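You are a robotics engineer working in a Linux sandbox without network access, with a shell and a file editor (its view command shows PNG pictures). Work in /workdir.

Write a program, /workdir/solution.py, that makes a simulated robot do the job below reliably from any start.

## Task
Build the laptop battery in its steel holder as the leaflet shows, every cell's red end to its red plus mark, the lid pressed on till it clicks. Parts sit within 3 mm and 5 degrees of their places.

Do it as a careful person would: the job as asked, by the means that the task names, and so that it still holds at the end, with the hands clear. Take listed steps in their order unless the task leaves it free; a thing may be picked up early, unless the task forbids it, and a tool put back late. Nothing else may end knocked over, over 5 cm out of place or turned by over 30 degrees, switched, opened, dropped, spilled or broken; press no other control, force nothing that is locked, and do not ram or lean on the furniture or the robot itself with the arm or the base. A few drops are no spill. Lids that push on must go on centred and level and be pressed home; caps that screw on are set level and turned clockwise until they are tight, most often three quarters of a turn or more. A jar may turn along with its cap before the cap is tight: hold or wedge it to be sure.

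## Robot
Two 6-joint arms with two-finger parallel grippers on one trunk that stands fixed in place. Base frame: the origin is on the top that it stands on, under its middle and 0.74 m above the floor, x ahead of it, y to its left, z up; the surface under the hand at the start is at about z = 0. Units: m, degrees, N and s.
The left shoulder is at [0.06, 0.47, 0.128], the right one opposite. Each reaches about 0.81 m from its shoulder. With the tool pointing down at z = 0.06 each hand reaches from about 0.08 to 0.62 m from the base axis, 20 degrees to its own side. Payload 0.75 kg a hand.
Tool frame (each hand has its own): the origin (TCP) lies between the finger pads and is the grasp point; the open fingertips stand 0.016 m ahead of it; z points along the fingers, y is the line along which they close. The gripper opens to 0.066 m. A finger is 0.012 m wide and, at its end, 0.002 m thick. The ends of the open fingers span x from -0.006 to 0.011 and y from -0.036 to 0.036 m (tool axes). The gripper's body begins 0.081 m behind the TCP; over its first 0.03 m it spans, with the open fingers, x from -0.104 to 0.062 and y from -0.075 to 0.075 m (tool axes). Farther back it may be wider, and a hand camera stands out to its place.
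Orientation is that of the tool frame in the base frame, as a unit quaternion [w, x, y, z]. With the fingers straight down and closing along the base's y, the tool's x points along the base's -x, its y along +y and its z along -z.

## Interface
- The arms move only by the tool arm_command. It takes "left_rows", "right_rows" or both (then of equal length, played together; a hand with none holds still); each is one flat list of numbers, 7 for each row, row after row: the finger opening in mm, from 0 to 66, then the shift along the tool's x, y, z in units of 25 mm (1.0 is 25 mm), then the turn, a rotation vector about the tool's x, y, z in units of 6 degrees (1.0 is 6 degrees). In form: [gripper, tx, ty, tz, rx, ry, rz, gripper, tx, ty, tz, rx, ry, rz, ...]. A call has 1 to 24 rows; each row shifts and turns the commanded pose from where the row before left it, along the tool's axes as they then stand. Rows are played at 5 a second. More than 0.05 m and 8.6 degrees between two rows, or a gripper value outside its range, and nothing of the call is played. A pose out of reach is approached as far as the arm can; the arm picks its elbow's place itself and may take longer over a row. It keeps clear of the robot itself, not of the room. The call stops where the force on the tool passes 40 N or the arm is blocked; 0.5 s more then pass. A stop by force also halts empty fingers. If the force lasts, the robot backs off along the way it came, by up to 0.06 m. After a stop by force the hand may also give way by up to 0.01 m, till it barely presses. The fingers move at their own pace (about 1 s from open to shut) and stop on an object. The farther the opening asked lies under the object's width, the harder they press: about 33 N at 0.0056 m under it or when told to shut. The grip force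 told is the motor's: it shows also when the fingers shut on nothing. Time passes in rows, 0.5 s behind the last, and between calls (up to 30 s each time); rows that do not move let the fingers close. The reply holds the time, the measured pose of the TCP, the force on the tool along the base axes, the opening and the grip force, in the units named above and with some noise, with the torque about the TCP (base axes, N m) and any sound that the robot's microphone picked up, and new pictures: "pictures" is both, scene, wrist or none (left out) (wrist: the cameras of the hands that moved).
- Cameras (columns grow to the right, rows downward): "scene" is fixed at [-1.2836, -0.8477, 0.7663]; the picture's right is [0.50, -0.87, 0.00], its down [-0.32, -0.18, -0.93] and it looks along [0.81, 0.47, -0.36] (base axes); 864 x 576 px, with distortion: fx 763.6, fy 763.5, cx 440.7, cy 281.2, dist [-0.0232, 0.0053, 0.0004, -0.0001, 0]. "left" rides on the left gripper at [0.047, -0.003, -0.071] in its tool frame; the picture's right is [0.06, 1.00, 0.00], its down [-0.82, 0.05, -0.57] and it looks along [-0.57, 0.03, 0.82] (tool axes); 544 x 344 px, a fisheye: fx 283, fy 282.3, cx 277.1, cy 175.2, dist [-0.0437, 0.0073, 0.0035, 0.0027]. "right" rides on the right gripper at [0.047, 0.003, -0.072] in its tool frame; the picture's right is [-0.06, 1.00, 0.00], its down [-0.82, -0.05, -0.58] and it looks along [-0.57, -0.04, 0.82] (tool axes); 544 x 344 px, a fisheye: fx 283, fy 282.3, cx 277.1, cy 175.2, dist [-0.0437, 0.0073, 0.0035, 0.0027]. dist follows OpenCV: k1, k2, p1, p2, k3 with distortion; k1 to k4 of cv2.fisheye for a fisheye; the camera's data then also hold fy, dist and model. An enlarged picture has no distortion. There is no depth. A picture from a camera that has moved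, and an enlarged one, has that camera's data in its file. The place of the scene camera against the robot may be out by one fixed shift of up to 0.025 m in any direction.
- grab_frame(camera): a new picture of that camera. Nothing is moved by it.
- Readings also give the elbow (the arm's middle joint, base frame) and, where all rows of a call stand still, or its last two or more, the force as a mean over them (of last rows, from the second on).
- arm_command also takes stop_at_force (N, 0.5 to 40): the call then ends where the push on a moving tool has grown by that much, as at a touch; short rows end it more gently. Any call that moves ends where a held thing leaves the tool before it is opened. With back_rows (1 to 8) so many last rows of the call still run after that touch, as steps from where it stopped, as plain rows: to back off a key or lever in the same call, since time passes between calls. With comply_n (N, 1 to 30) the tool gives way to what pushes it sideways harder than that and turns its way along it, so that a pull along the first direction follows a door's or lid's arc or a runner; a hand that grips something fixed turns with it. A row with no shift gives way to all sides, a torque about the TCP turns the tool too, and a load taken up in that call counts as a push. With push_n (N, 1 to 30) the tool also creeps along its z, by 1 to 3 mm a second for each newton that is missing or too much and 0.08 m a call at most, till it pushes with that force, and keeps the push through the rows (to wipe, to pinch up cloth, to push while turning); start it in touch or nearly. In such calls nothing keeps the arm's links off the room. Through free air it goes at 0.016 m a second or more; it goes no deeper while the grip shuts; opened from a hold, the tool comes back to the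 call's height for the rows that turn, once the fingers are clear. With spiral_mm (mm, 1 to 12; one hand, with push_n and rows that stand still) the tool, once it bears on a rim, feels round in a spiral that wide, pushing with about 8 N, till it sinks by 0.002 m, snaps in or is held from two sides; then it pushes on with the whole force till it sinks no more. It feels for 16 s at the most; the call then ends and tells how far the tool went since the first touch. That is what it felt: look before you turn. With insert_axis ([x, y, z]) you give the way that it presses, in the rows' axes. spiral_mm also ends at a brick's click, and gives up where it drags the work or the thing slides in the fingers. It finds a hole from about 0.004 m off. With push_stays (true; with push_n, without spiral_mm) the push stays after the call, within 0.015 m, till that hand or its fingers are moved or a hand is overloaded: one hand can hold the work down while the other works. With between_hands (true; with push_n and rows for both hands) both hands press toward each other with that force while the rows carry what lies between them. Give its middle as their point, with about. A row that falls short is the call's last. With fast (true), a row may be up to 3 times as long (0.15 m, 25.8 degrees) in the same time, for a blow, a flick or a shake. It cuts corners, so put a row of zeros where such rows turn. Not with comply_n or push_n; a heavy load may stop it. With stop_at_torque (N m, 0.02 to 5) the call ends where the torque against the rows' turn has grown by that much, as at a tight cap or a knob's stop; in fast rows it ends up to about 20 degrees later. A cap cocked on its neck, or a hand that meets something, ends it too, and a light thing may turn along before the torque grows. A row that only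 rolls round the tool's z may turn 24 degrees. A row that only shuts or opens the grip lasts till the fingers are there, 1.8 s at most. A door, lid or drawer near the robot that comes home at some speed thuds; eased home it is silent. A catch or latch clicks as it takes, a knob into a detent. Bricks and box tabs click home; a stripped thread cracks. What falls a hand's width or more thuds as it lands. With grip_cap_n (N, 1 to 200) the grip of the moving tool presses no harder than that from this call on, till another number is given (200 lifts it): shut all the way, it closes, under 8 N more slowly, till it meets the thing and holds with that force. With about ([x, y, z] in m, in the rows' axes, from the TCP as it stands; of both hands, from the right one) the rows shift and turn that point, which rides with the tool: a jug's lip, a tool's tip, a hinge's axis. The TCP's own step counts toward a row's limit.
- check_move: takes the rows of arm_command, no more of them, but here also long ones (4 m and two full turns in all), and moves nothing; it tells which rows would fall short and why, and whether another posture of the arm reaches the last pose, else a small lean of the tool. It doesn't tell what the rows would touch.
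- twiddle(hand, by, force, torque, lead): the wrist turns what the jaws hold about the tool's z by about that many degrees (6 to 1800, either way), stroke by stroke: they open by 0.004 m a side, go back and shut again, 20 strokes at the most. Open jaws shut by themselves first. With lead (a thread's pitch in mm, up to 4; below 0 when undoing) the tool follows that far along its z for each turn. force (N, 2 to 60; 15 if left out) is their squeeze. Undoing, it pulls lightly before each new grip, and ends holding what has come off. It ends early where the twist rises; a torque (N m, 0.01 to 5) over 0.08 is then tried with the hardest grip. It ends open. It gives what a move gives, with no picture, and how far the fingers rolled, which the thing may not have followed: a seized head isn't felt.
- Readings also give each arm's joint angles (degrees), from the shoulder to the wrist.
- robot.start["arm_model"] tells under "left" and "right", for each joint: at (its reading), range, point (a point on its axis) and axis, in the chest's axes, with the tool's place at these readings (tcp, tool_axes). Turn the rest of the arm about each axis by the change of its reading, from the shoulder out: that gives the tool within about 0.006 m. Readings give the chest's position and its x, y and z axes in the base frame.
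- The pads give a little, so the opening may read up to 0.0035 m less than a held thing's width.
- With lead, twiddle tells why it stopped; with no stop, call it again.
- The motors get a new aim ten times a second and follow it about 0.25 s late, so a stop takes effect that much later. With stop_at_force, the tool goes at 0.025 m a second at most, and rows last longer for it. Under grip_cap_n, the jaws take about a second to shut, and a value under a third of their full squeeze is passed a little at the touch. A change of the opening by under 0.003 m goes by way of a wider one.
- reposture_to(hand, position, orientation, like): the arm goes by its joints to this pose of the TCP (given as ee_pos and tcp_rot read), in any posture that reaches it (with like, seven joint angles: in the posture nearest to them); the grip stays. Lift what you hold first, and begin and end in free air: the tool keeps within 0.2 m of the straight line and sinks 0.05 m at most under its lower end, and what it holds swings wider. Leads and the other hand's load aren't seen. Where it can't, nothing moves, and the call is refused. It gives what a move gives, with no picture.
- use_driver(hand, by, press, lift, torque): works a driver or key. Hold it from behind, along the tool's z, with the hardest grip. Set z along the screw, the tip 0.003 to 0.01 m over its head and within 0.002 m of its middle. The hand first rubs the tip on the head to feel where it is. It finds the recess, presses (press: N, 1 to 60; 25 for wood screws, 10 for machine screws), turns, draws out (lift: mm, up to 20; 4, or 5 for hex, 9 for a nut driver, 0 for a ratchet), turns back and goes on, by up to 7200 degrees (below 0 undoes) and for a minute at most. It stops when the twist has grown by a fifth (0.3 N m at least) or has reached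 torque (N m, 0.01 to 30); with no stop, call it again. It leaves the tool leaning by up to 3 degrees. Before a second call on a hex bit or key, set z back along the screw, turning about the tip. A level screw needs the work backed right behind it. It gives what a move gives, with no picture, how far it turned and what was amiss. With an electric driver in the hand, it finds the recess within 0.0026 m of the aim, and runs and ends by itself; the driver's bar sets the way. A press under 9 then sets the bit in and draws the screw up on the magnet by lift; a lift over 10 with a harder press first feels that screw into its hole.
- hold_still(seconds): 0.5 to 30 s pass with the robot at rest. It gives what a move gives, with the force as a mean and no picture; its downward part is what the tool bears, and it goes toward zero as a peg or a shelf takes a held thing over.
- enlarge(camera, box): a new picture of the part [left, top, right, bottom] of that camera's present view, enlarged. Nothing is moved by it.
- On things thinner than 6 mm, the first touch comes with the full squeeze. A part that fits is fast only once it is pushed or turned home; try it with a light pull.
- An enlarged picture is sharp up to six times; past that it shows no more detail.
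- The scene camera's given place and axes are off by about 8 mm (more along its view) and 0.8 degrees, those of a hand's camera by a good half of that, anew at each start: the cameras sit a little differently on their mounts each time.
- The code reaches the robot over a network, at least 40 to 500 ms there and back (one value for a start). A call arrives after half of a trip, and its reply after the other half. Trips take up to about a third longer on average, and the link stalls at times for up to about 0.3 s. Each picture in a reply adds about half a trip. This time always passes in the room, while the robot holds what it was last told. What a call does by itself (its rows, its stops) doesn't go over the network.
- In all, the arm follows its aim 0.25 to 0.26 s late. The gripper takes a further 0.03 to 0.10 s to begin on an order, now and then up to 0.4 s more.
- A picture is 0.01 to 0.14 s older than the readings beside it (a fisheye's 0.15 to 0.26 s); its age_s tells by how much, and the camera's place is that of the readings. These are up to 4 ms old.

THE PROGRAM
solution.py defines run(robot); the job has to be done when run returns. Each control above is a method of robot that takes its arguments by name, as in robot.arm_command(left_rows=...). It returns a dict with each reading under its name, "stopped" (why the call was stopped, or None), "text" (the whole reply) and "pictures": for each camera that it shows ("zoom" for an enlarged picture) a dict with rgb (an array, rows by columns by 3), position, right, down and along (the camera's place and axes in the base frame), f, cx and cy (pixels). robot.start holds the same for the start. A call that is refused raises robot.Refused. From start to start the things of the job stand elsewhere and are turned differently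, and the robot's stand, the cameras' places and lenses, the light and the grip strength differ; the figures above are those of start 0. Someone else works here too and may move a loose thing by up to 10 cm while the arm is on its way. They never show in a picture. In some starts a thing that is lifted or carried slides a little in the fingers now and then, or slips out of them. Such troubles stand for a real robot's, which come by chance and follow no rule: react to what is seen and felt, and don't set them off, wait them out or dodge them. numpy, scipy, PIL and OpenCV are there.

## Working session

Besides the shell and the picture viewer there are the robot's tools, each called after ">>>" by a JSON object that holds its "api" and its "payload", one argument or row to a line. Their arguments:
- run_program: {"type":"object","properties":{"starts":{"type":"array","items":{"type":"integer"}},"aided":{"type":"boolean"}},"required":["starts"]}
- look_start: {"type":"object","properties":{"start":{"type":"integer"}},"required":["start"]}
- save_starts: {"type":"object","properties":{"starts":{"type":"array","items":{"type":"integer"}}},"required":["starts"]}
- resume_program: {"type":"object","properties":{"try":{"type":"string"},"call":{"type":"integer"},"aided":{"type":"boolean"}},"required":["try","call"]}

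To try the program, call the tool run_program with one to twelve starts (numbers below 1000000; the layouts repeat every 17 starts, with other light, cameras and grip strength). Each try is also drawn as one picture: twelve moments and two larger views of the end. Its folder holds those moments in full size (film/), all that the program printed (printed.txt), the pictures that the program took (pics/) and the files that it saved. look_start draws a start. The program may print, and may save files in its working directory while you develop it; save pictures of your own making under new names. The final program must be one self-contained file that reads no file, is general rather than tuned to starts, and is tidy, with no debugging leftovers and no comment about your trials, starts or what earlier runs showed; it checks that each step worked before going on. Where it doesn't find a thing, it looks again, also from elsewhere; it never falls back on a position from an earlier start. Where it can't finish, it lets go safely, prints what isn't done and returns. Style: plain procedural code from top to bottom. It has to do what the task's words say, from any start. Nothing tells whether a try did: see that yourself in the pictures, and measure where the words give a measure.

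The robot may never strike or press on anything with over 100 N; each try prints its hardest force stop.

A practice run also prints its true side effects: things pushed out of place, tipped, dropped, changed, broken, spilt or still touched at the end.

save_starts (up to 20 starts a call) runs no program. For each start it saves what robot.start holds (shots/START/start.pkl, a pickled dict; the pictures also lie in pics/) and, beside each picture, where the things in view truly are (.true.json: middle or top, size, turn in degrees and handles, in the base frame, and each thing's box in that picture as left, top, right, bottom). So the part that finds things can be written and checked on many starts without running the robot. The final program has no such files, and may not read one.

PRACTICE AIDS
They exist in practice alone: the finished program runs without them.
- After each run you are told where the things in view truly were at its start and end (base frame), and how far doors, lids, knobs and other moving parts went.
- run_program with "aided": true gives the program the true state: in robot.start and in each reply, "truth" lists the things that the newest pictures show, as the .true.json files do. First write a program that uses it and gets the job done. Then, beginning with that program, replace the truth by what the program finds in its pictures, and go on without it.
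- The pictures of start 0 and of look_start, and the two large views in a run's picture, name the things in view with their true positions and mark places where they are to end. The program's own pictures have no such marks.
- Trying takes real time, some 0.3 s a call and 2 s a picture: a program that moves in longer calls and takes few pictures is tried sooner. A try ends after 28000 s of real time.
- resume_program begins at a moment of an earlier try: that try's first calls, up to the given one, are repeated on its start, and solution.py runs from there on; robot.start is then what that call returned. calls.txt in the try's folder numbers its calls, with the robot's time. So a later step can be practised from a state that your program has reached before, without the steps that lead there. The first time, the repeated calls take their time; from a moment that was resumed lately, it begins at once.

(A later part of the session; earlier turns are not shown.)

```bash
        go(arm, put_at(from_twist(np.r_[0, 0, 0, turn]) @ now, now[:3, 3] + aside - step * up))
        aims.append(aims[-1] + step)
    go(arm, pose(*up * np.clip(lead - 1, 0, push + 8)) @ hand_pose(arm))
    return height


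E
cat > d_task.py <<'E'
# ---------------------------------------------------------------- finding things

def new_arm(robot, side):
    sign = 1 if side == "left" else -1
    arm = {"robot": robot, "side": side, "sign": sign, "shoulder": np.array([60.0, 470 * sign, 128]),
           "reply": robot.start, "errors": np.zeros(6), "opening": 66, "gap": 66, "held": None}
    picture = robot.start["pictures"][side]
    camera = pose(*1000 * np.array(picture["position"]))
    camera[:3, :3] = Rotation.from_matrix(np.c_[picture["right"], picture["down"], picture["along"]]).as_matrix()
    arm["eye"] = inv(read_pose(arm)) @ camera
    return arm


def look(arm, zoom=0, toward=(-15, 0, -5)):
    """A view from the hand's camera; zoom adds an enlargement, that many pixels wide, round a point in the hand's frame."""
    play(arm, rest(arm, 2), pictures="wrist")
    pictures = [arm["reply"]["pictures"][arm["side"]]]
    if zoom:
        middle = project(pictures[0], moved(inv(arm["eye"]), [toward]))[0]
        left, top = np.clip(middle - zoom / 2, 0, np.array(pictures[0]["rgb"].shape[1::-1]) - zoom).astype(int).tolist()
        pictures.append(arm["robot"].enlarge(camera=arm["side"], box=[left, top, left + zoom, top + zoom])["pictures"]["zoom"])
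    gap = GRIPS[kind(arm["held"])]["width"] if arm["held"] else arm["opening"]
    return {"pictures": pictures, "hand": hand_pose(arm), "camera": hand_pose(arm) @ arm["eye"],
            "joints": joints_at(arm, read_pose(arm)), "others": [(inv(arm["eye"]), fingers(gap))]}


def measure(view, things, names, doubt, spans=None):
    """Corrects the poses of the named things, as one rigid group, if the view shows them; gives the share that it shows."""
    first, lens = things[names[0]], inv(view["camera"])
    model = [(inv(first) @ things[name], SHAPES[kind(name)]) for name in names]
    view = dict(view, others=view["others"] + [(lens @ things[name], SHAPES[kind(name)]) for name in things if name not in names])
    guess = scan(view, model, lens @ first, spans, 1.5) if spans else np.zeros(6)
    twist, share = fit([view], model, lambda _, x: lens @ first @ from_twist(x), doubt, guess, (8, 5, 3, 2) if spans else (4, 3, 2))
    if share > SHOWN:
        things.update({name: first @ from_twist(twist) @ place for name, (place, _) in zip(names, model)})
    return share


def find_fingers(arm):
    """Corrects where the camera sits on the hand, from its view of the open fingers."""
    view, model, frame = dict(look(arm, 250, (0, 0, 5)), others=[]), [(np.eye(4), fingertips(66))], inv(arm["eye"])
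    guess = scan(view, model, frame, (11, 11, 11, 0, 0, 0), 1.2)
    twist, share = fit([view], model, lambda _, x: frame @ from_twist(x), (8, 8, 8, 0.3, 0.3, 0.3), guess, (4, 3, 2))
    if share > SHOWN:
        arm["eye"] = inv(frame @ from_twist(twist))
    return share > SHOWN


def calibrate(arm, things):
    """Finds the holder, and the errors of the arm's joints from views of it."""
    heading = -90 * arm["sign"]
    views = []
    for y in (10, 90, -60):
        go(arm, pose(160, y * arm["sign"], 190, heading, 20))
        views.append(look(arm))
        score, holder = match(views, SHAPES["holder"], 14, ("blue", "yellow"), (150, 0), 150, 1)[0]
        if score > 0.5:
            break
    else:
        raise RuntimeError("the holder was not found")

    def placed(view, x):
        camera = hand_at(arm, view["joints"] + x[:6]) @ pose(pitch=x[6], roll=x[7]) @ arm["eye"]
        return inv(camera) @ holder @ pose(x[8], x[9], 0, x[10])

    along = heading + (yaw_of(holder) - heading + 90) % 180 - 90
    above = pose(*holder[:2, 3], 0, along)
    model, doubt, x = [(np.eye(4), SHAPES["holder"])], (0.7, 1, 1, 3, 2, 3, 0.4, 0.4, 30, 30, 6), np.zeros(11)
    x, share = fit(views, model, placed, doubt, x, (14, 10, 6, 3))
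    fingers_found = False
    for spot in (pose(10, 0, 110), pose(20, 0, 45), pose(-45, 0, 55), pose(0, 0, 75, 60 * arm["sign"])):
        arm["errors"] = x[:6]
        go(arm, pose(*moved(holder, (x[8], x[9], 0)), along) @ spot)
        fingers_found = fingers_found or find_fingers(arm)
        views.append(look(arm))
        x, share = fit(views, model, placed, doubt, x, (24, 16, 10, 6, 3, 2))
    if share < SHOWN or not fingers_found:
        raise RuntimeError(f"the {arm['side']} hand could not be measured against the holder")
    arm["errors"], arm["eye"] = x[:6], pose(pitch=x[6], roll=x[7]) @ arm["eye"]
    things["holder"] = holder @ pose(x[8], x[9], 0, x[10])


def survey(arm):
    """Views that cover the table on the arm's side."""
    views = []
    for x, y in ((170, 130), (220, 250), (60, 270), (170, 330)):
        go(arm, pose(x, y * arm["sign"], 200, -90 * arm["sign"], 20))
        views.append(look(arm))
    return views


def spot_things(arm, views, wanted):
    """The poses at which the views show things of that kind, the surest first."""
    height, tints, base, least = LOOKS[wanted]
    found = match(views, SHAPES[wanted], height, tints, (140, 240 * arm["sign"]), 250, 8 if wanted == "cell" else 3)
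    found = [pose(z=base) @ place for score, place in found if score > least]
    if wanted == "lid":
        shells = spot_things(arm, views, "shell")[:1]
        found = [place for place in found if all(norm(place[:2, 3] - shell[:2, 3]) > 40 for shell in shells)]
    return found


SHOWN = 0.35
# For each kind: the height of its tell-tale colours, those colours, the height of its origin and the least score.
LOOKS = {"shell": (5, ("red", "black"), 0, 0.45), "lid": (10, ("black",), 0, 0.5), "rack": (5, ("tan",), 0, 0.4),
         "cell": (15, ("green", "red"), 14, 0.45)}
# For each kind: the hand's pose on it, the width held, the opening to take it and to let it go, and the depth of its slot.
GRIPS = {"shell": {"hand": pose(z=3), "width": 55.3, "open": 66, "free": 66, "slot": 6},
         "plate": {"hand": pose(z=11.5, yaw=90), "width": 3.5, "open": 16, "free": 10, "slot": 9},
         "board": {"hand": pose(0, 2.25, 11.5), "width": 6.1, "open": 18, "free": 12, "slot": 8},
         "cell": {"hand": pose(z=-2.5), "width": 18.2, "open": 28, "free": 21.5, "slot": 7},
         "lid": {"hand": pose(z=4), "width": 59, "open": 66, "free": 66, "slot": 4}}


# ---------------------------------------------------------------- handling

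def facing(arm, frame):
    """No turn or a half turn, whichever makes a hand lined up with the frame look away from its shoulder."""
    return pose(yaw=180 * (frame[1, 0] * arm["sign"] > 0))


def choose_grip(arm, things, name):
    """The hand's pose on the part, and the roll about the part's x that keeps the hand clear of its own shoulder."""
    grip = GRIPS[kind(name)]["hand"]
    if kind(name) == "plate":
        return grip, 0
    grip = grip @ facing(arm, things[name if name == "lid" else "holder"])
    if kind(name) != "cell":
        return grip, 0
    away = unit((things[name][:3, 3] - arm["shoulder"]) * (1, 1, 0))
    pitch_sign, roll_sign = np.sign(away @ things[name][:3, 0]), -np.sign(away @ things[name][:3, 1])
    for pitch, roll in ((0, 0), (0, 8), (0, 14), (0, 19), (15, 14), (15, 19), (0, 23), (28, 14), (28, 19), (15, 23), (28, 23), (0, 27),
                        (15, 27), (0, 31), (0, 35), (0, 40)):
        leaning = pose(z=-2.5 + 4 * np.sin(np.radians(pitch)), pitch=pitch * pitch_sign) @ facing(arm, things["holder"])
        part = pose(*-3 * away) @ things[name] @ pose(roll=roll * roll_sign)
        if in_reach(arm, route(arm, part @ pose(z=35) @ leaning) + [part @ leaning]):
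            return leaning, roll * roll_sign
    raise RuntimeError(f"{name} is out of reach")


def pick(arm, things, name, group):
    spec = GRIPS[kind(name)]
    grip, roll = choose_grip(arm, things, name)
    arm["opening"] = max(spec["open"], 40)
    travel(arm, things[name] @ pose(roll=roll) @ pose(z=50) @ grip)
    view = look(arm)
    measure(view, things, group, (8, 8, 2, 0.4, 0.4, 4), (12, 12, 0, 0, 0, 5))
    go(arm, things[name] @ pose(roll=roll) @ pose(z=22) @ grip)
    view = look(arm, 0 if spec["width"] > 50 else 170)
    measure(view, things, group, (2, 2, 2, 0.4, 0.4, 1), (3, 3, 0, 0, 0, 0))
    measure(view, things, [name], (1, 1, 0.5, 0.1, 0.1, 2))
    arm["opening"] = spec["open"]
    part = things[name] @ pose(roll=roll)
    set_opening(arm, spec["open"])
    glide(arm, part @ grip, part[:3, 2])
    set_opening(arm, 0)
    arm["held"], arm["grasp"] = name, inv(grip) @ pose(z=-moved(inv(part @ grip), hand_pose(arm)[:3, 3])[2])
    go(arm, pose(*part[:3, 2] * 25) @ hand_pose(arm), stride=5)


def see_held(arm, things, view):
    name = arm["held"]
    things[name] = view["hand"] @ arm["grasp"]
    if kind(name) == "plate":
        share = measure(view, things, [name], (0.3, 2, 1, 4, 1, 2), (0, 4, 0, 0, 0, 0))
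    else:
        share = measure(view, things, [name], (2, 0.4, 1, 0.01 if kind(name) == "cell" else 1, 3, 2), (4, 0, 0, 0, 0, 0))
    arm["grasp"] = inv(view["hand"]) @ things[name]
    return share


def seat_of(things, name):
    return things["holder"] @ pose(z=12) if name == "shell" else things["shell"] @ SEATS[name]


def place(arm, things, name, built):
    spec = GRIPS[kind(name)]
    turn = np.eye(4)
    if name == "lid":
        turn = facing(arm, seat_of(things, name) @ inv(arm["grasp"]))
    travel(arm, pose(z=38) @ seat_of(things, name) @ turn @ inv(arm["grasp"]))
    view = look(arm, 0 if spec["width"] > 50 else 170)
    see_held(arm, things, view)
    measure(view, things, built, (4, 4, 1, 0.3, 0.3, 2), (6, 6, 0, 0, 0, 2))
    go(arm, pose(z=spec["slot"] + 14) @ seat_of(things, name) @ turn @ inv(arm["grasp"]))
    view = look(arm, 0 if spec["width"] > 50 else 170)
    see_held(arm, things, view)
    measure(view, things, built, (1, 1, 0.7, 0.2, 0.2, 0.5))
    glide(arm, seat_of(things, name) @ turn @ inv(arm["grasp"]), guided=spec["slot"] - 2, beyond=2)
    look(arm, 170)
    arm["held"] = None
    set_opening(arm, spec["free"])
    go(arm, pose(z=25) @ hand_pose(arm), stride=5)
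    arm["opening"] = 66
    go(arm, pose(z=20) @ hand_pose(arm))
    things[name] = seat_of(things, name) @ turn
    view = look(arm, 200, (10, 0, -30))
    measure(view, things, built, (1, 1, 0.7, 0.2, 0.2, 0.5))
    measure(view, things, [name], (1, 1, 1, 0.01 if kind(name) == "cell" else 1, 1, 1))
    print(name, to_twist(inv(seat_of(things, name) @ turn) @ things[name]).round(1))
    built.append(name)


def run(robot):
    arms = [new_arm(robot, side) for side in ("left", "right")]
    things, built, surveys = {}, ["holder"], []
    for arm in arms:
        go(arm, pose(220, 330 * arm["sign"], 210, 0), pose(220, 330 * arm["sign"], 200, -90 * arm["sign"]))
    for arm in arms:
        calibrate(arm, things)
        go(arm, pose(z=100) @ hand_pose(arm))
        surveys.append(survey(arm))
    cells = [spot_things(arm, views, "cell") for arm, views in zip(arms, surveys)]
    k = int(len(cells[1]) > len(cells[0]))
    cell_arm, part_arm = arms[k], arms[1 - k]
    for wanted in ("shell", "rack", "lid"):
        things[wanted] = spot_things(part_arm, surveys[1 - k], wanted)[0]
    things.update({name: things["rack"] @ place for name, place in RACKED.items()})
    for n, spot in enumerate(sorted(cells[k][:6], key=lambda spot: abs(spot[1, 3]))):
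        things[f"cell {n + 1}"] = spot
    last = part_arm
    for name in ["shell", *SEATS]:
        arm = cell_arm if kind(name) == "cell" else part_arm
        if arm is not last:
            park(last)
        last = arm
        group = ["rack"] + [other for other in RACKED if other not in built] if name in RACKED else [name]
        pick(arm, things, name, group)
        place(arm, things, name, built)
E
cat > z_dev.py <<'E'


# ---- development only ----
import pickle as _pickle, re as _re, time as _time, traceback as _tb
np.set_printoptions(precision=2,suppress=True,linewidth=200)
_D={'n':0}
def _say(*a):
    if 'txt' in _D: print(_D['n'],*a,file=_D['txt'],flush=True)
def _strip(x):
    if isinstance(x,dict): return {k:_strip(v) for k,v in x.items() if k not in('rgb','robot')}
    if isinstance(x,(list,tuple)): return type(x)(_strip(v) for v in x)
    return x
def _put(x): _pickle.dump(_strip(x),_D['log']); _D['log'].flush()
class _Rec:
    def __init__(s,robot):
        s._r=robot; s.start=robot.start; s.Refused=robot.Refused; _put(('start',{},robot.start))
    def __getattr__(s,n):
        f=getattr(s._r,n)
        def call(**k):
            _D['n']+=1
            try: r=f(**k)
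            except s.Refused as e:
                _say('REFUSED',n,e); raise
            for c,p in r.get('pictures',{}).items(): p['file']='%03d_%s.png'%(_D['n'],c)
            x=[l for l in r['text'].split('\n') if not _re.match('left_|right_|chest|time_s|right joints allow|left joints allow',l)]
            if x and n not in('enlarge','grab_frame','check_move'): _say('TEXT',r['stopped'],' | '.join(x)[:400])
            _put((n,k,r)); return r
        return call
def _wrap(name,after,before=None):
    f=globals()[name]
    def g(*a,**k):
        b=before(*a,**k) if before else None; t=_time.process_time(); out=f(*a,**k); after(out,b,_time.process_time()-t,*a,**k); return out
    globals()[name]=g
def _m(out,b,t,view,things,names,doubt,spans=None):
    _put(('measure',dict(n=_D['n'],view=view,things=b,names=list(names),doubt=doubt,spans=spans,after=dict(things)),out))
    _say('measure',names[0],len(names),'%.2f'%out,to_twist(inv(b[names[0]])@things[names[0]]).round(1),'%.1fs'%t)
_run=run
def run(robot):
    _D['log']=open('log.pkl','wb'); _D['txt']=open('dev.txt','w')
    _wrap('measure',_m,lambda view,things,*a,**k:dict(things))
    _wrap('match',lambda out,b,t,views,shape,h,tints,*a:(_put(('match',dict(views=views,args=(h,tints)+a),out)),_say('match',tints,[(round(float(s),2),int(p[0,3]),int(p[1,3]),int(yaw_of(p))) for s,p in out],'%.1fs'%t)))
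    _wrap('calibrate',lambda out,b,t,arm,things:(_say('calibrate',arm['errors'],to_twist(arm['eye']@inv(b)),to_twist(things['holder']),'%.1fs'%t),_put(('arm',arm,None))),lambda arm,things:arm['eye'])
    _wrap('glide',lambda out,b,t,arm,goal,*a,**k:(_put(('glide',dict(arm=arm,goal=goal,n0=b,n=_D['n']),out)),_say('glide',_D['n']-b,'steps h=%.1f'%out,to_twist(inv(goal)@hand_pose(arm)).round(1),reading(arm,'contact_force'))),lambda *a,**k:_D['n'])
    _wrap('set_opening',lambda out,b,t,arm,*a,**k:_say('opening',a,1000*reading(arm,'opening'),reading(arm,'grip_force')))
    for _n in ('pick','place'): _wrap(_n,lambda *a,**k:None,lambda arm,things,name,*a,_n=_n,**k:_say('==',_n,name,'t=',arm['reply']['time_s']))
    try: _run(_Rec(robot))
    except Exception: _say(_tb.format_exc()); print('CRASH')
E
cat > build.sh <<'E'
#!/bin/sh
cd /workdir/src && cat a_geometry.py b_vision.py c_motion.py d_task.py > main.py && cat main.py "$@" > ../solution.py && python3 -m py_compile ../solution.py
E
chmod +x build.sh && ./build.sh z_dev.py && rm -f ../dev/ba_*.pkl ../dev/ba3.pkl
export OMP_NUM_THREADS=1 OPENBLAS_NUM_THREADS=1
cat > t1.py <<'E'
from main import *
import pickle,time
np.set_printoptions(precision=2,suppress=True,linewidth=200)
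ALL=pickle.load(open('../dev/all.pkl','rb'))
class R: pass
for s in (0,2,9):
  for h in ('left','right'):
    V=[v for v in ALL if v['s']==s and v['hand']==h]
    rob=R(); rob.start=dict(V[0]['reading'],pictures={h:V[0]['pics'][0]}); arm=new_arm(rob,h)
    assert np.allclose(hand_pose(arm),read_pose(arm),atol=1e-6)
    def mk(v):
        arm['reply']=v['reading']; return {"pictures": v['pics'], "hand": hand_pose(arm), "camera": hand_pose(arm) @ arm["eye"],"joints": joints_at(arm, read_pose(arm)), "others": [(inv(arm["eye"]), fingers(1000*reading(arm,'opening')))]}
    t=time.time(); v=V[3]; view=dict(mk(v),others=[]); model, frame=[(np.eye(4), fingertips(66))], inv(arm["eye"])
    guess = scan(view, model, frame, (11, 11, 11, 0, 0, 0), 1.2)
    twist, share = fit([view], model, lambda _, x: frame @ from_twist(x), (8, 8, 8, 0.3, 0.3, 0.3), guess, (4, 3, 2))
    print(s,h,len(v['pics']),guess,twist,round(share,2),to_twist(inv(frame)@v['tool']@HAND),'%.1f'%(time.time()-t)); arm['eye']=inv(frame@from_twist(twist))
    views=[dict(mk(v),pictures=v['pics'][:1]) for v in V[:6]]
    score, holder = match(views[:1], SHAPES["holder"], 14, ("blue", "yellow"), (150, 0), 150, 1)[0]
    def placed(view, x):
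        camera = hand_at(arm, view["joints"] + x[:6]) @ pose(pitch=x[6], roll=x[7]) @ arm["eye"]
        return inv(camera) @ holder @ pose(x[8], x[9], 0, x[10])
    model, doubt, x = [(np.eye(4), SHAPES["holder"])], (0.7, 1, 1, 3, 2, 3, 0.4, 0.4, 30, 30, 6), np.zeros(11)
    for k in (1,2,4,6): x,share=fit(views[:k],model,placed,doubt,x,(24, 16, 10, 6, 3, 2))
    print('   ',round(score,2),x,round(share,2),to_twist(inv(V[0]['W'])@holder@pose(x[8],x[9],0,x[10])),'%.1f'%(time.time()-t))
E
python3 t1.py
```

```text
0 left 2 [-2.4  3.6  7.2  0.   0.   0. ] [-2.33  3.26  7.22  0.13 -0.01 -0.11] 0.75 [-2.33  3.24  7.18  0.21 -0.05 -0.06] 0.5
    0.95 [ 0.01 -0.4   0.46 -1.43 -1.58 -3.02  0.39 -0.26  7.47 -6.84  1.1 ] 0.93 [ 3.65 -1.75  0.    0.    0.    0.1 ] 7.0
0 right 2 [-1.2  1.2 -2.4  0.   0.   0. ] [-1.33  1.17 -1.56  0.04 -0.09  0.13] 0.73 [-1.35  1.16 -1.61 -0.01 -0.05  0.11] 0.4
    0.87 [ 0.07  0.44  0.02 -2.39  0.32  0.05  0.31  0.01 13.41 11.69  0.87] 0.9 [ 3.37  2.95  0.    0.    0.   -0.13] 4.4
2 left 2 [-4.8  6.   0.   0.   0.   0. ] [-4.59  6.45  0.34  0.12 -0.08 -0.36] 0.73 [-4.59  6.43  0.31  0.09 -0.14 -0.35] 0.2
    0.92 [  0.11   0.25   0.32  -3.53  -1.42  -0.31   0.4   -0.07  11.63 -17.18  -1.29] 0.89 [ 6.79 -5.8   0.    0.    0.   -1.29] 3.7
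2 right 2 [-8.4  0.  -1.2  0.   0.   0. ] [-8.42  0.3  -0.76 -0.15 -0.07  0.22] 0.75 [-8.46  0.29 -0.77 -0.17  0.05  0.2 ] 0.4
    0.97 [ -0.18  -0.51   0.11   3.64  -2.5   -2.32   0.39   0.09 -17.38 -28.6    3.67] 0.94 [-5.89 -0.79  0.    0.    0.    0.67] 4.9
9 left 2 [ 2.4 -3.6  0.   0.   0.   0. ] [ 2.35 -3.94  0.12 -0.01  0.03 -0.03] 0.74 [ 2.32 -3.96  0.1   0.01  0.09 -0.02] 0.6
    0.95 [ 0.09 -0.35  0.48 -2.11 -0.7   0.26  0.64  0.22  3.54 12.77 -1.8 ] 0.95 [-2.37  7.1   0.    0.    0.   -0.8 ] 4.2
9 right 2 [-6.  -1.2 10.8  0.   0.   0. ] [-5.61 -1.45 10.64 -0.04 -0.08  0.19] 0.79 [-5.61 -1.44 10.58 -0.13 -0.13  0.12] 0.3
    0.93 [  0.08   0.19   0.25  -3.06   0.91  -0.43   0.56  -0.17 -21.9  -11.79   0.61] 0.95 [-4.41  0.41  0.    0.    0.   -1.39] 6.1
```

```bash
cd /workdir/src && sed -i 's/(11, 11, 11, 0, 0, 0), 1.2)/(16, 16, 18, 0, 0, 0), 1.3)/' d_task.py && ./build.sh z_dev.py
```

```text
(no output)
```

>>> {"api": "run_program", "payload": {
  "starts": [0,2,9],
  "aided": true
}}

```text
start 0: the program ran to its end; ended at 748 s after 593 calls; force stops 1, the hardest at 42 N; side effects: none; picture: runs/014_start0/film.png
truly, at the start (base frame, m): steel battery holder middle [0.151, 0.02, 0.009], turned -74.0 degrees; lower battery shell middle [-0.009, -0.273, 0.006], turned -90.0 degrees; contact plate middle [0.189, -0.157, 0.014], turned -95.0 degrees; contact plate middle [0.186, -0.197, 0.014], turned -95.0 degrees; protection board middle [0.181, -0.285, 0.013], turned -95.0 degrees; lithium cell middle [0.052, 0.328, 0.014], turned -8.0 degrees; lithium cell middle [0.045, 0.279, 0.014], turned 172.0 degrees; lithium cell middle [0.039, 0.229, 0.014], turned -8.0 degrees; lithium cell middle [0.151, 0.315, 0.014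], turned -8.0 degrees; lithium cell middle [0.144, 0.265, 0.014], turned -8.0 degrees; lithium cell middle [0.138, 0.216, 0.014], turned 172.0 degrees; battery lid middle [0.076, -0.241, 0.007], turned -86.0 degrees; slotted parts rack middle [0.182, -0.245, 0.007], turned -95.0 degrees; leaflet middle [0.415, -0.091, 0.133], turned -102.0 degrees; cell rack middle [0.095, 0.272, 0.004], turned -98.0 degrees
truly, at the end (base frame, m): steel battery holder middle [0.151, 0.02, 0.009], turned -74.0 degrees; lower battery shell middle [0.151, 0.02, 0.018], turned -74.0 degrees; contact plate middle [0.137, 0.054, 0.023], turned -74.0 degrees; contact plate middle [0.156, -0.015, 0.022], turned -74.0 degrees; protection board middle [0.209, 0.035, 0.003], turned -75.0 degrees; lithium cell middle [0.116, 0.085, 0.023], turned -74.0 degrees; lithium cell middle [0.156, -0.052, 0.026], turned -73.0 degrees; lithium cell middle [0.158, 0.023, 0.026], turned -76.0 degrees; lithium cell middle [0.136, 0.017, 0.026], turned -73.0 degrees; lithium cell middle [0.137, 0.091, 0.023], turned -74.0 degrees; lithium cell middle [0.178, -0.046, 0.023], turned -74.0 degrees; battery lid middle [0.146, 0.008, 0.034], turned -73.0 degrees; cell rack middle [0.095, 0.272, 0.004], turned -98.0 degrees; slotted parts rack middle [0.18, -0.26, 0.007], turned -95.0 degrees; leaflet middle [0.415, -0.091, 0.133], turned -102.0 degrees
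shell [-0.8 -0.4 -1.   0.1 -0.  -0. ]
plate 1 [ 0.5 -0.4 -0.1  0.   0.   0.3]
plate 2 [-0.2 -0.2  0.5 -0.  -0.1  0.1]
board [-0.2 -0.  -0.1  0.3  0.2  0. ]
cell 1 [ 2.1  0.5 -1.  -0.1  0.4  0.2]
cell 2 [ 0.   0.5  1.1 -0.1  1.6 -0.2]
cell 3 [-2.3  0.7  1.2 -0.1 -0.3 -0.5]
cell 4 [-0.7 -0.2  0.9  0.1  1.   0.7]
cell 5 [-0.9  0.2  1.9  0.2  1.4 -0.2]
cell 6 [-0.6  0.5  0.7  0.1  0.4 -1.3]
lid [ 0.4  1.  -0.6 -0.5  0.  -0.1]

start 2: the program ran to its end; ended at 803 s after 562 calls; force stops 1, the hardest at 43 N; side effects: none; picture: runs/014_start2/film.png
truly, at the start (base frame, m): steel battery holder middle [0.138, 0.007, 0.009], turned -99.0 degrees; lower battery shell middle [-0.004, -0.28, 0.006], turned -93.0 degrees; contact plate middle [0.185, -0.191, 0.014], turned -88.0 degrees; contact plate middle [0.187, -0.231, 0.014], turned -88.0 degrees; protection board middle [0.193, -0.319, 0.013], turned -88.0 degrees; lithium cell middle [0.091, 0.339, 0.014], turned -6.0 degrees; lithium cell middle [0.085, 0.289, 0.014], turned 174.0 degrees; lithium cell middle [0.08, 0.239, 0.014], turned -6.0 degrees; lithium cell middle [0.19, 0.328, 0.014], turned -6.0 degrees; lithium cell middle [0.185, 0.278, 0.014], turned -6.0 degrees; lithium cell middle [0.179, 0.228, 0.014], turned 174.0 degrees; battery lid middle [0.084, -0.275, 0.007], turned -89.0 degrees; leaflet middle [0.355, -0.067, 0.133], turned -87.0 degrees; slotted parts rack middle [0.189, -0.279, 0.007], turned -88.0 degrees; cell rack middle [0.135, 0.284, 0.004], turned -96.0 degrees
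truly, at the end (base frame, m): steel battery holder middle [0.138, 0.006, 0.009], turned -99.0 degrees; lower battery shell middle [0.138, 0.007, 0.018], turned -99.0 degrees; contact plate middle [0.224, 0.021, 0.008], turned 176.0 degrees; contact plate middle [0.2, 0.001, 0.022], turned -99.0 degrees; protection board middle [0.187, -0.086, 0.022], turned -99.0 degrees; lithium cell middle [0.135, 0.087, 0.029], turned -98.0 degrees; lithium cell middle [0.113, -0.051, 0.026], turned -99.0 degrees; lithium cell middle [0.148, 0.019, 0.027], turned -102.0 degrees; lithium cell middle [0.124, 0.022, 0.026], turned -99.0 degrees; lithium cell middle [0.157, 0.086, 0.029], turned -99.0 degrees; lithium cell middle [0.135, -0.049, 0.027], turned -97.0 degrees; battery lid middle [0.137, 0.018, 0.035], turned -100.0 degrees; slotted parts rack middle [0.189, -0.046, 0.016], turned -99.0 degrees; cell rack middle [0.135, 0.284, 0.004], turned -96.0 degrees; leaflet middle [0.356, -0.066, 0.133], turned -87.0 degrees
shell [-0.4 -0.1 -0.7  0.6 -0.1 -0. ]
plate 1 [ 0.1 -0.7  0.1  0.2 -0.2  0. ]
plate 2 [-1.2  0.3  1.4  0.1 -0.2 -0.2]
board [-0.1 -0.2  0.  -0.1  0.1  0. ]
cell 1 [ 0.  0. -0.  0. -0. -0.]
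cell 2 [-0.7  1.4  0.7 -0.4  0.5 -3.3]
cell 3 [-0.4 -0.5  0.1 -0.1  0.1  0.6]
cell 4 [-0.2  0.5  2.5  0.   0.3 -0.9]
cell 5 [-0.8  1.   1.5 -0.   0.1  0.1]
cell 6 [ 0.4  0.2  0.7 -0.  -0.   0.2]
lid [ 1.3 -0.   4.8 -1.9  2.1 -0.5]

start 9: the program ran to its end; ended at 676 s after 434 calls; force stops 2, the hardest at 45 N; side effects: none; picture: runs/014_start9/film.png
truly, at the start (base frame, m): steel battery holder middle [0.165, -0.052, 0.009], turned 113.0 degrees; lower battery shell middle [0.25, 0.254, 0.006], turned 90.0 degrees; contact plate middle [0.004, 0.128, 0.014], turned 98.0 degrees; contact plate middle [-0.001, 0.168, 0.014], turned 98.0 degrees; protection board middle [-0.015, 0.255, 0.013], turned 98.0 degrees; lithium cell middle [0.179, -0.374, 0.014], turned 166.0 degrees; lithium cell middle [0.191, -0.325, 0.014], turned -14.0 degrees; lithium cell middle [0.203, -0.277, 0.014], turned 166.0 degrees; lithium cell middle [0.082, -0.35, 0.014], turned 166.0 degrees; lithium cell middle [0.094, -0.301, 0.014], turned 166.0 degrees; lithium cell middle [0.106, -0.253, 0.014], turned -14.0 degrees; battery lid middle [0.1, 0.246, 0.007], turned 83.0 degrees; cell rack middle [0.142, -0.313, 0.004], turned 76.0 degrees
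truly, at the end (base frame, m): steel battery holder middle [0.165, -0.052, 0.009], turned 113.0 degrees; lower battery shell middle [0.169, 0.223, 0.014], turned 93.0 degrees; contact plate middle [0.004, 0.126, 0.014], turned 98.0 degrees; contact plate middle [-0.001, 0.165, 0.014], turned 98.0 degrees; protection board middle [-0.016, 0.252, 0.013], turned 98.0 degrees; lithium cell middle [0.179, -0.374, 0.014], turned 166.0 degrees; lithium cell middle [0.151, 0.017, 0.021], turned 112.0 degrees; lithium cell middle [0.158, -0.058, 0.021], turned 113.0 degrees; lithium cell middle [0.082, -0.35, 0.014], turned 166.0 degrees; lithium cell middle [0.187, -0.124, 0.021], turned 113.0 degrees; lithium cell middle [0.122, 0.005, 0.021], turned 113.0 degrees; battery lid middle [0.1, 0.246, 0.007], turned 83.0 degrees; slotted parts rack middle [-0.008, 0.213, 0.007], turned 98.0 degrees; leaflet middle [-0.175, -0.047, 0.133], turned 89.0 degrees; cell rack middle [0.142, -0.313, 0.004], turned 76.0 degrees
shell [0. 0. 0. 0. 0. 0.]
plate 1 [0. 0. 0. 0. 0. 0.]
plate 2 [0. 0. 0. 0. 0. 0.]
board [0. 0. 0. 0. 0. 0.]
cell 1 [0. 0. 0. 0. 0. 0.]
cell 2 [-0.  0.  0.  0.  0.  0.]
cell 3 [-0.   2.  -0.3 -0.   0.  -0. ]
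cell 4 [0. 0. 0. 0. 0. 0.]
CRASH
```

```bash
cd /workdir && head -110 runs/014_start0/dev.txt | cut -c1-250
```

```text
3 TEXT None left hand out of reach, approached as far as the arm can: row 14 (row 14: joint 5 at its end (1 is at the shoulder); short by 0.008 m and 1.0 degrees)
4 match ('blue', 'yellow') [(0.78, 160, 22, -75)] 0.8s
14 calibrate [ 0.04 -0.24  0.27 -1.57 -1.73 -2.77] [ 2.94 -4.24 -7.08 -0.4   0.55  0.09] [150.26  14.18   0.     0.     0.   -74.08] 3.8s
24 TEXT None right hand out of reach, approached as far as the arm can: row 14 (row 14: joint 5 at its end (1 is at the shoulder); short by 0.007 m and 1.0 degrees)
25 match ('blue', 'yellow') [(0.89, 140, 27, -72)] 0.6s
35 calibrate [ 0.1   0.64 -0.29 -2.14  0.16 -0.11] [ 0.4  -1.83  1.8  -0.2   0.71 -0.13] [154.15  20.26   0.     0.     0.   -73.95] 4.0s
44 match ('green', 'red') [(1.01, 40, 225, -9), (1.01, 137, 210, 171), (1.0, 52, 322, -5), (0.99, 147, 260, -9), (0.97, 155, 307, -5), (0.97, 45, 275, 174), (0.46, 65, 250, -90), (0.44, 165, 227, 72)] 0.4s
44 match ('green', 'red') [(0.03, 5, -362, 180), (0.03, -20, -345, -41), (0.03, 2, -292, 180), (0.03, 20, -380, 141), (0.03, -47, -362, 0), (0.03, -2, -380, 138), (0.03, -50, -292, 0), (0.03, -2, -337, -90)] 0.4s
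44 match ('red', 'black') [(0.99, -10, -270, -90), (0.42, -10, -412, -90), (0.41, -50, -382, 72)] 0.8s
44 match ('tan',) [(0.84, 182, -245, -96), (0.29, 157, -170, 108), (0.29, 172, -375, -93)] 0.5s
44 match ('black',) [(0.84, 75, -240, -87), (0.75, -75, -445, -168), (0.63, 57, -425, -174)] 0.5s
44 match ('red', 'black') [(0.99, -10, -270, -90), (0.42, -10, -412, -90), (0.41, -50, -382, 72)] 0.8s
44 == pick shell t= 78.9
46 measure shell 1 0.97 [ 0.2  0.3 -0.3 -0.  -0.2 -0.9] 0.3s
48 measure shell 1 0.98 [-0.   0.   0.2  0.  -0.1 -0. ] 0.1s
48 measure shell 1 0.98 [ 0. -0.  0.  0. -0. -0.] 0.1s
49 opening (66,) 66.0 0.0
59 glide 10 steps h=0.1 [-0.  -1.1 -0.  -0.7 -0.2  0.2] [0.1 0.1 1. ]
60 opening (0,) 53.900000000000006 33.2
61 == place shell t= 106.2
64 measure shell 1 0.29 [ 0.  0.  0. -0.  0.  0.] 0.2s
64 measure holder 1 0.00 [0. 0. 0. 0. 0. 0.] 0.0s
66 measure shell 1 0.67 [ 1.2  0.1 -1.2  0.7 10.2 -0.2] 0.2s
66 measure holder 1 1.00 [ 0.1 -0.2 -0.   0.  -0.  -0.1] 0.0s
86 glide 20 steps h=-0.1 [  4.1   0.7   1.   -4.1 -12.4  -0.2] [-1.  14.2 -1.7]
89 opening (66,) 66.0 0.0
93 measure holder 1 0.99 [ 0.2  0.2 -0.3  0.  -0.  -0. ] 0.1s
93 measure shell 1 0.87 [-0.5 -0.2 -1.3  0.1 -0.  -0. ] 0.2s
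93 == pick plate 1 t= 142.4
96 measure rack 4 0.31 [ 0.  0.  0.  0.  0. -0.] 0.2s
99 measure rack 4 0.29 [ 0.  0.  0.  0.  0. -0.] 0.1s
99 measure plate 1 1 0.14 [ 0.  0.  0.  0.  0. -0.] 0.0s
100 opening (16,) 16.1 0.0
111 glide 11 steps h=-0.3 [-0.2 -0.4 -0.5  0.9  0.3 -0.1] [-0.5  0.2  1.2]
112 opening (0,) 2.6 33.2
113 == place plate 1 t= 170.7
116 measure plate 1 1 0.48 [-0.   4.9  0.4 -1.9 -0.2  0.3] 0.1s
116 measure holder 2 0.80 [ 1.6  0.5  0.1 -0.   0.5  0.1] 0.4s
119 measure plate 1 1 0.55 [ 0.1  0.   0.1  0.2  0.4 -0.8] 0.1s
119 measure holder 2 0.81 [ 0.1  0.1  0.   0.   0.1 -0. ] 0.3s
136 glide 17 steps h=2.1 [-0.8 -0.8  2.7 -0.1 -0.1  0. ] [ 0.5  0.2 -0.4]
139 opening (10,) 9.2 0.0
143 measure holder 2 0.79 [-0.  -0.2 -0.3  0.   0.1  0.1] 0.3s
143 measure plate 1 1 0.51 [ 0.5 -0.6 -0.4  0.1  0.1  0.4] 0.0s
143 == pick plate 2 t= 203.0
145 measure rack 3 0.81 [ 5.1  5.4 -1.6 -0.1  0.2  1. ] 0.2s
148 measure rack 3 0.80 [ 0.8  0.1 -1.1 -0.   0.1 -0.1] 0.1s
148 measure plate 2 1 0.86 [ 0. -0. -0.  0.  0.  0.] 0.0s
149 opening (16,) 16.1 0.1
160 glide 11 steps h=-0.2 [ 0.2 -0.6 -0.4  0.6 -0.3  0.1] [0.5 0.6 0.8]
161 opening (0,) 2.6 32.9
162 == place plate 2 t= 228.1
165 measure plate 2 1 0.60 [-0.  -0.5  0.3 -2.   1.7 -0. ] 0.1s
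165 measure holder 3 0.84 [-0.9 -0.3  0.9 -0.  -0.1 -0.2] 0.5s
168 measure plate 2 1 0.50 [-0.3 -0.1  0.1 -0.8  1.3 -0.3] 0.1s
168 measure holder 3 0.86 [ 0.2  0.2  0.3 -0.  -0.1  0.1] 0.3s
188 glide 20 steps h=-1.1 [ 0.5  0.5 -0.8  2.4  0.1 -0.1] [ 0.4 -0.3  4.5]
191 opening (10,) 9.0 0.0
195 measure holder 3 0.79 [ 0.1  0.3 -0.4  0.   0.1 -0.1] 0.3s
195 measure plate 2 1 0.32 [0. 0. 0. 0. 0. 0.] 0.0s
195 == pick board t= 262.8
197 measure rack 2 0.88 [ 4.3 -2.9  0.6  0.1 -0.2  0. ] 0.2s
200 measure rack 2 0.81 [-0.4 -0.2  0.3  1.5 -0.2  0. ] 0.1s
200 measure board 1 0.61 [-0. -0.  0.  0.  0.  0.] 0.0s
201 opening (18,) 17.6 0.1
212 glide 11 steps h=-0.9 [ 0.1 -0.  -1.   1.8 -0.9  0.2] [-0.1 -0.4 -0.2]
213 opening (0,) 5.3 32.9
214 == place board t= 288.8
217 measure board 1 0.69 [ 3.9  0.7  0.3  2.7  0.9 -0.3] 0.1s
217 measure holder 4 0.71 [-1.1 -0.8 -0.5 -0.  -0.1  0. ] 0.3s
220 measure board 1 0.37 [-2.3  0.1  0.  -0.2 -0.6  2.4] 0.1s
220 measure holder 4 0.76 [ 0.  -0.2 -0.1 -0.1 -0.2  0.1] 0.3s
233 glide 13 steps h=7.8 [-2.3  1.1  8.4 -2.   0.4 -0. ] [0.  2.9 6.9]
236 opening (12,) 12.1 0.1
240 measure holder 4 0.78 [ 0.3  0.4  0.2 -0.3 -0.2  0.1] 0.3s
240 measure board 1 0.66 [ 0.   0.4  0.  -0.  -0.   0.1] 0.1s
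241 == pick cell 1 t= 44.8
244 measure cell 1 1 0.91 [ 0.9  0.2 -2.7  0.   0.   0.6] 0.1s
247 measure cell 1 1 0.75 [ 0.4 -0.4  1.5 -0.   0.2  0.2] 0.1s
247 measure cell 1 1 0.78 [ 0.4 -0.   0.1 -0.   0.   0. ] 0.1s
248 opening (28,) 27.900000000000002 0.0
258 glide 10 steps h=-0.5 [ 0.6 -0.8 -0.6 -0.2  0.1 -0.1] [ 0.  -0.2  0.5]
259 opening (0,) 16.9 33.2
260 == place cell 1 t= 347.8
264 measure cell 1 1 0.67 [ 0.5 -0.   0.4 -0.   0.8  0.2] 0.1s
264 measure holder 5 0.51 [ 7.2 -5.2 -0.4  0.   0.1 -0.4] 0.3s
267 measure cell 1 1 0.68 [ 0.1  0.  -0.1  0.   0.2 -0. ] 0.1s
267 measure holder 5 0.68 [ 0.7 -0.  -0.   0.  -0.3  0.2] 0.3s
283 glide 16 steps h=3.4 [-0.6  0.6  3.5  0.8 -0.4  0. ] [-1.   1.5  2.4]
286 opening (21.5,) 21.8 0.1
290 measure holder 5 0.50 [-2.2 -0.1  1.   0.1 -0.4  0.1] 0.3s
290 measure cell 1 1 0.58 [-0.2  0.5  0.5 -0.   0.   0.3] 0.1s
290 == pick cell 2 t= 382.7
294 measure cell 2 1 1.00 [-1.  -0.8 -2.1 -0.   0.   0.8] 0.1s
297 measure cell 2 1 0.76 [ 1.7  0.2  0.6 -0.   0.1  0.1] 0.1s
297 measure cell 2 1 0.78 [ 0.3 -0.   0.  -0.   0.   0. ] 0.1s
298 opening (28,) 27.900000000000002 0.0
308 glide 10 steps h=-0.3 [ 0.2  0.6 -0.5 -0.1 -0.8 -0. ] [ 0.2 -0.7  0.4]
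309 opening (0,) 16.9 32.6
310 == place cell 2 t= 409.3
314 measure cell 2 1 0.66 [ 0.  -0.   0.7 -0.   1.9  0.3] 0.2s
314 measure holder 6 0.77 [-1.5  0.2 -0.6  0.1  0.5  0.1] 0.7s
317 measure cell 2 1 0.71 [-0.  -0.   0.1  0.  -0.1  0. ] 0.1s
317 measure holder 6 0.72 [0.4 0.1 0.2 0.  0.3 0.1] 0.3s
333 glide 16 steps h=3.6 [ 1.2 -0.3  3.7 -0.1 -1.4 -0.1] [ 1.  -0.7  4.6]
336 opening (21.5,) 22.0 0.0
340 measure holder 6 0.63 [-1.  -0.2  0.3  0.1 -0.2 -0.3] 0.3s
340 measure cell 2 1 0.76 [-1.   0.3  1.5 -0.   1.4 -0.5] 0.1s
340 == pick cell 3 t= 443.2
343 measure cell 3 1 0.95 [-0.1 -0.6 -2.4  0.   0.   0.8] 0.1s
```

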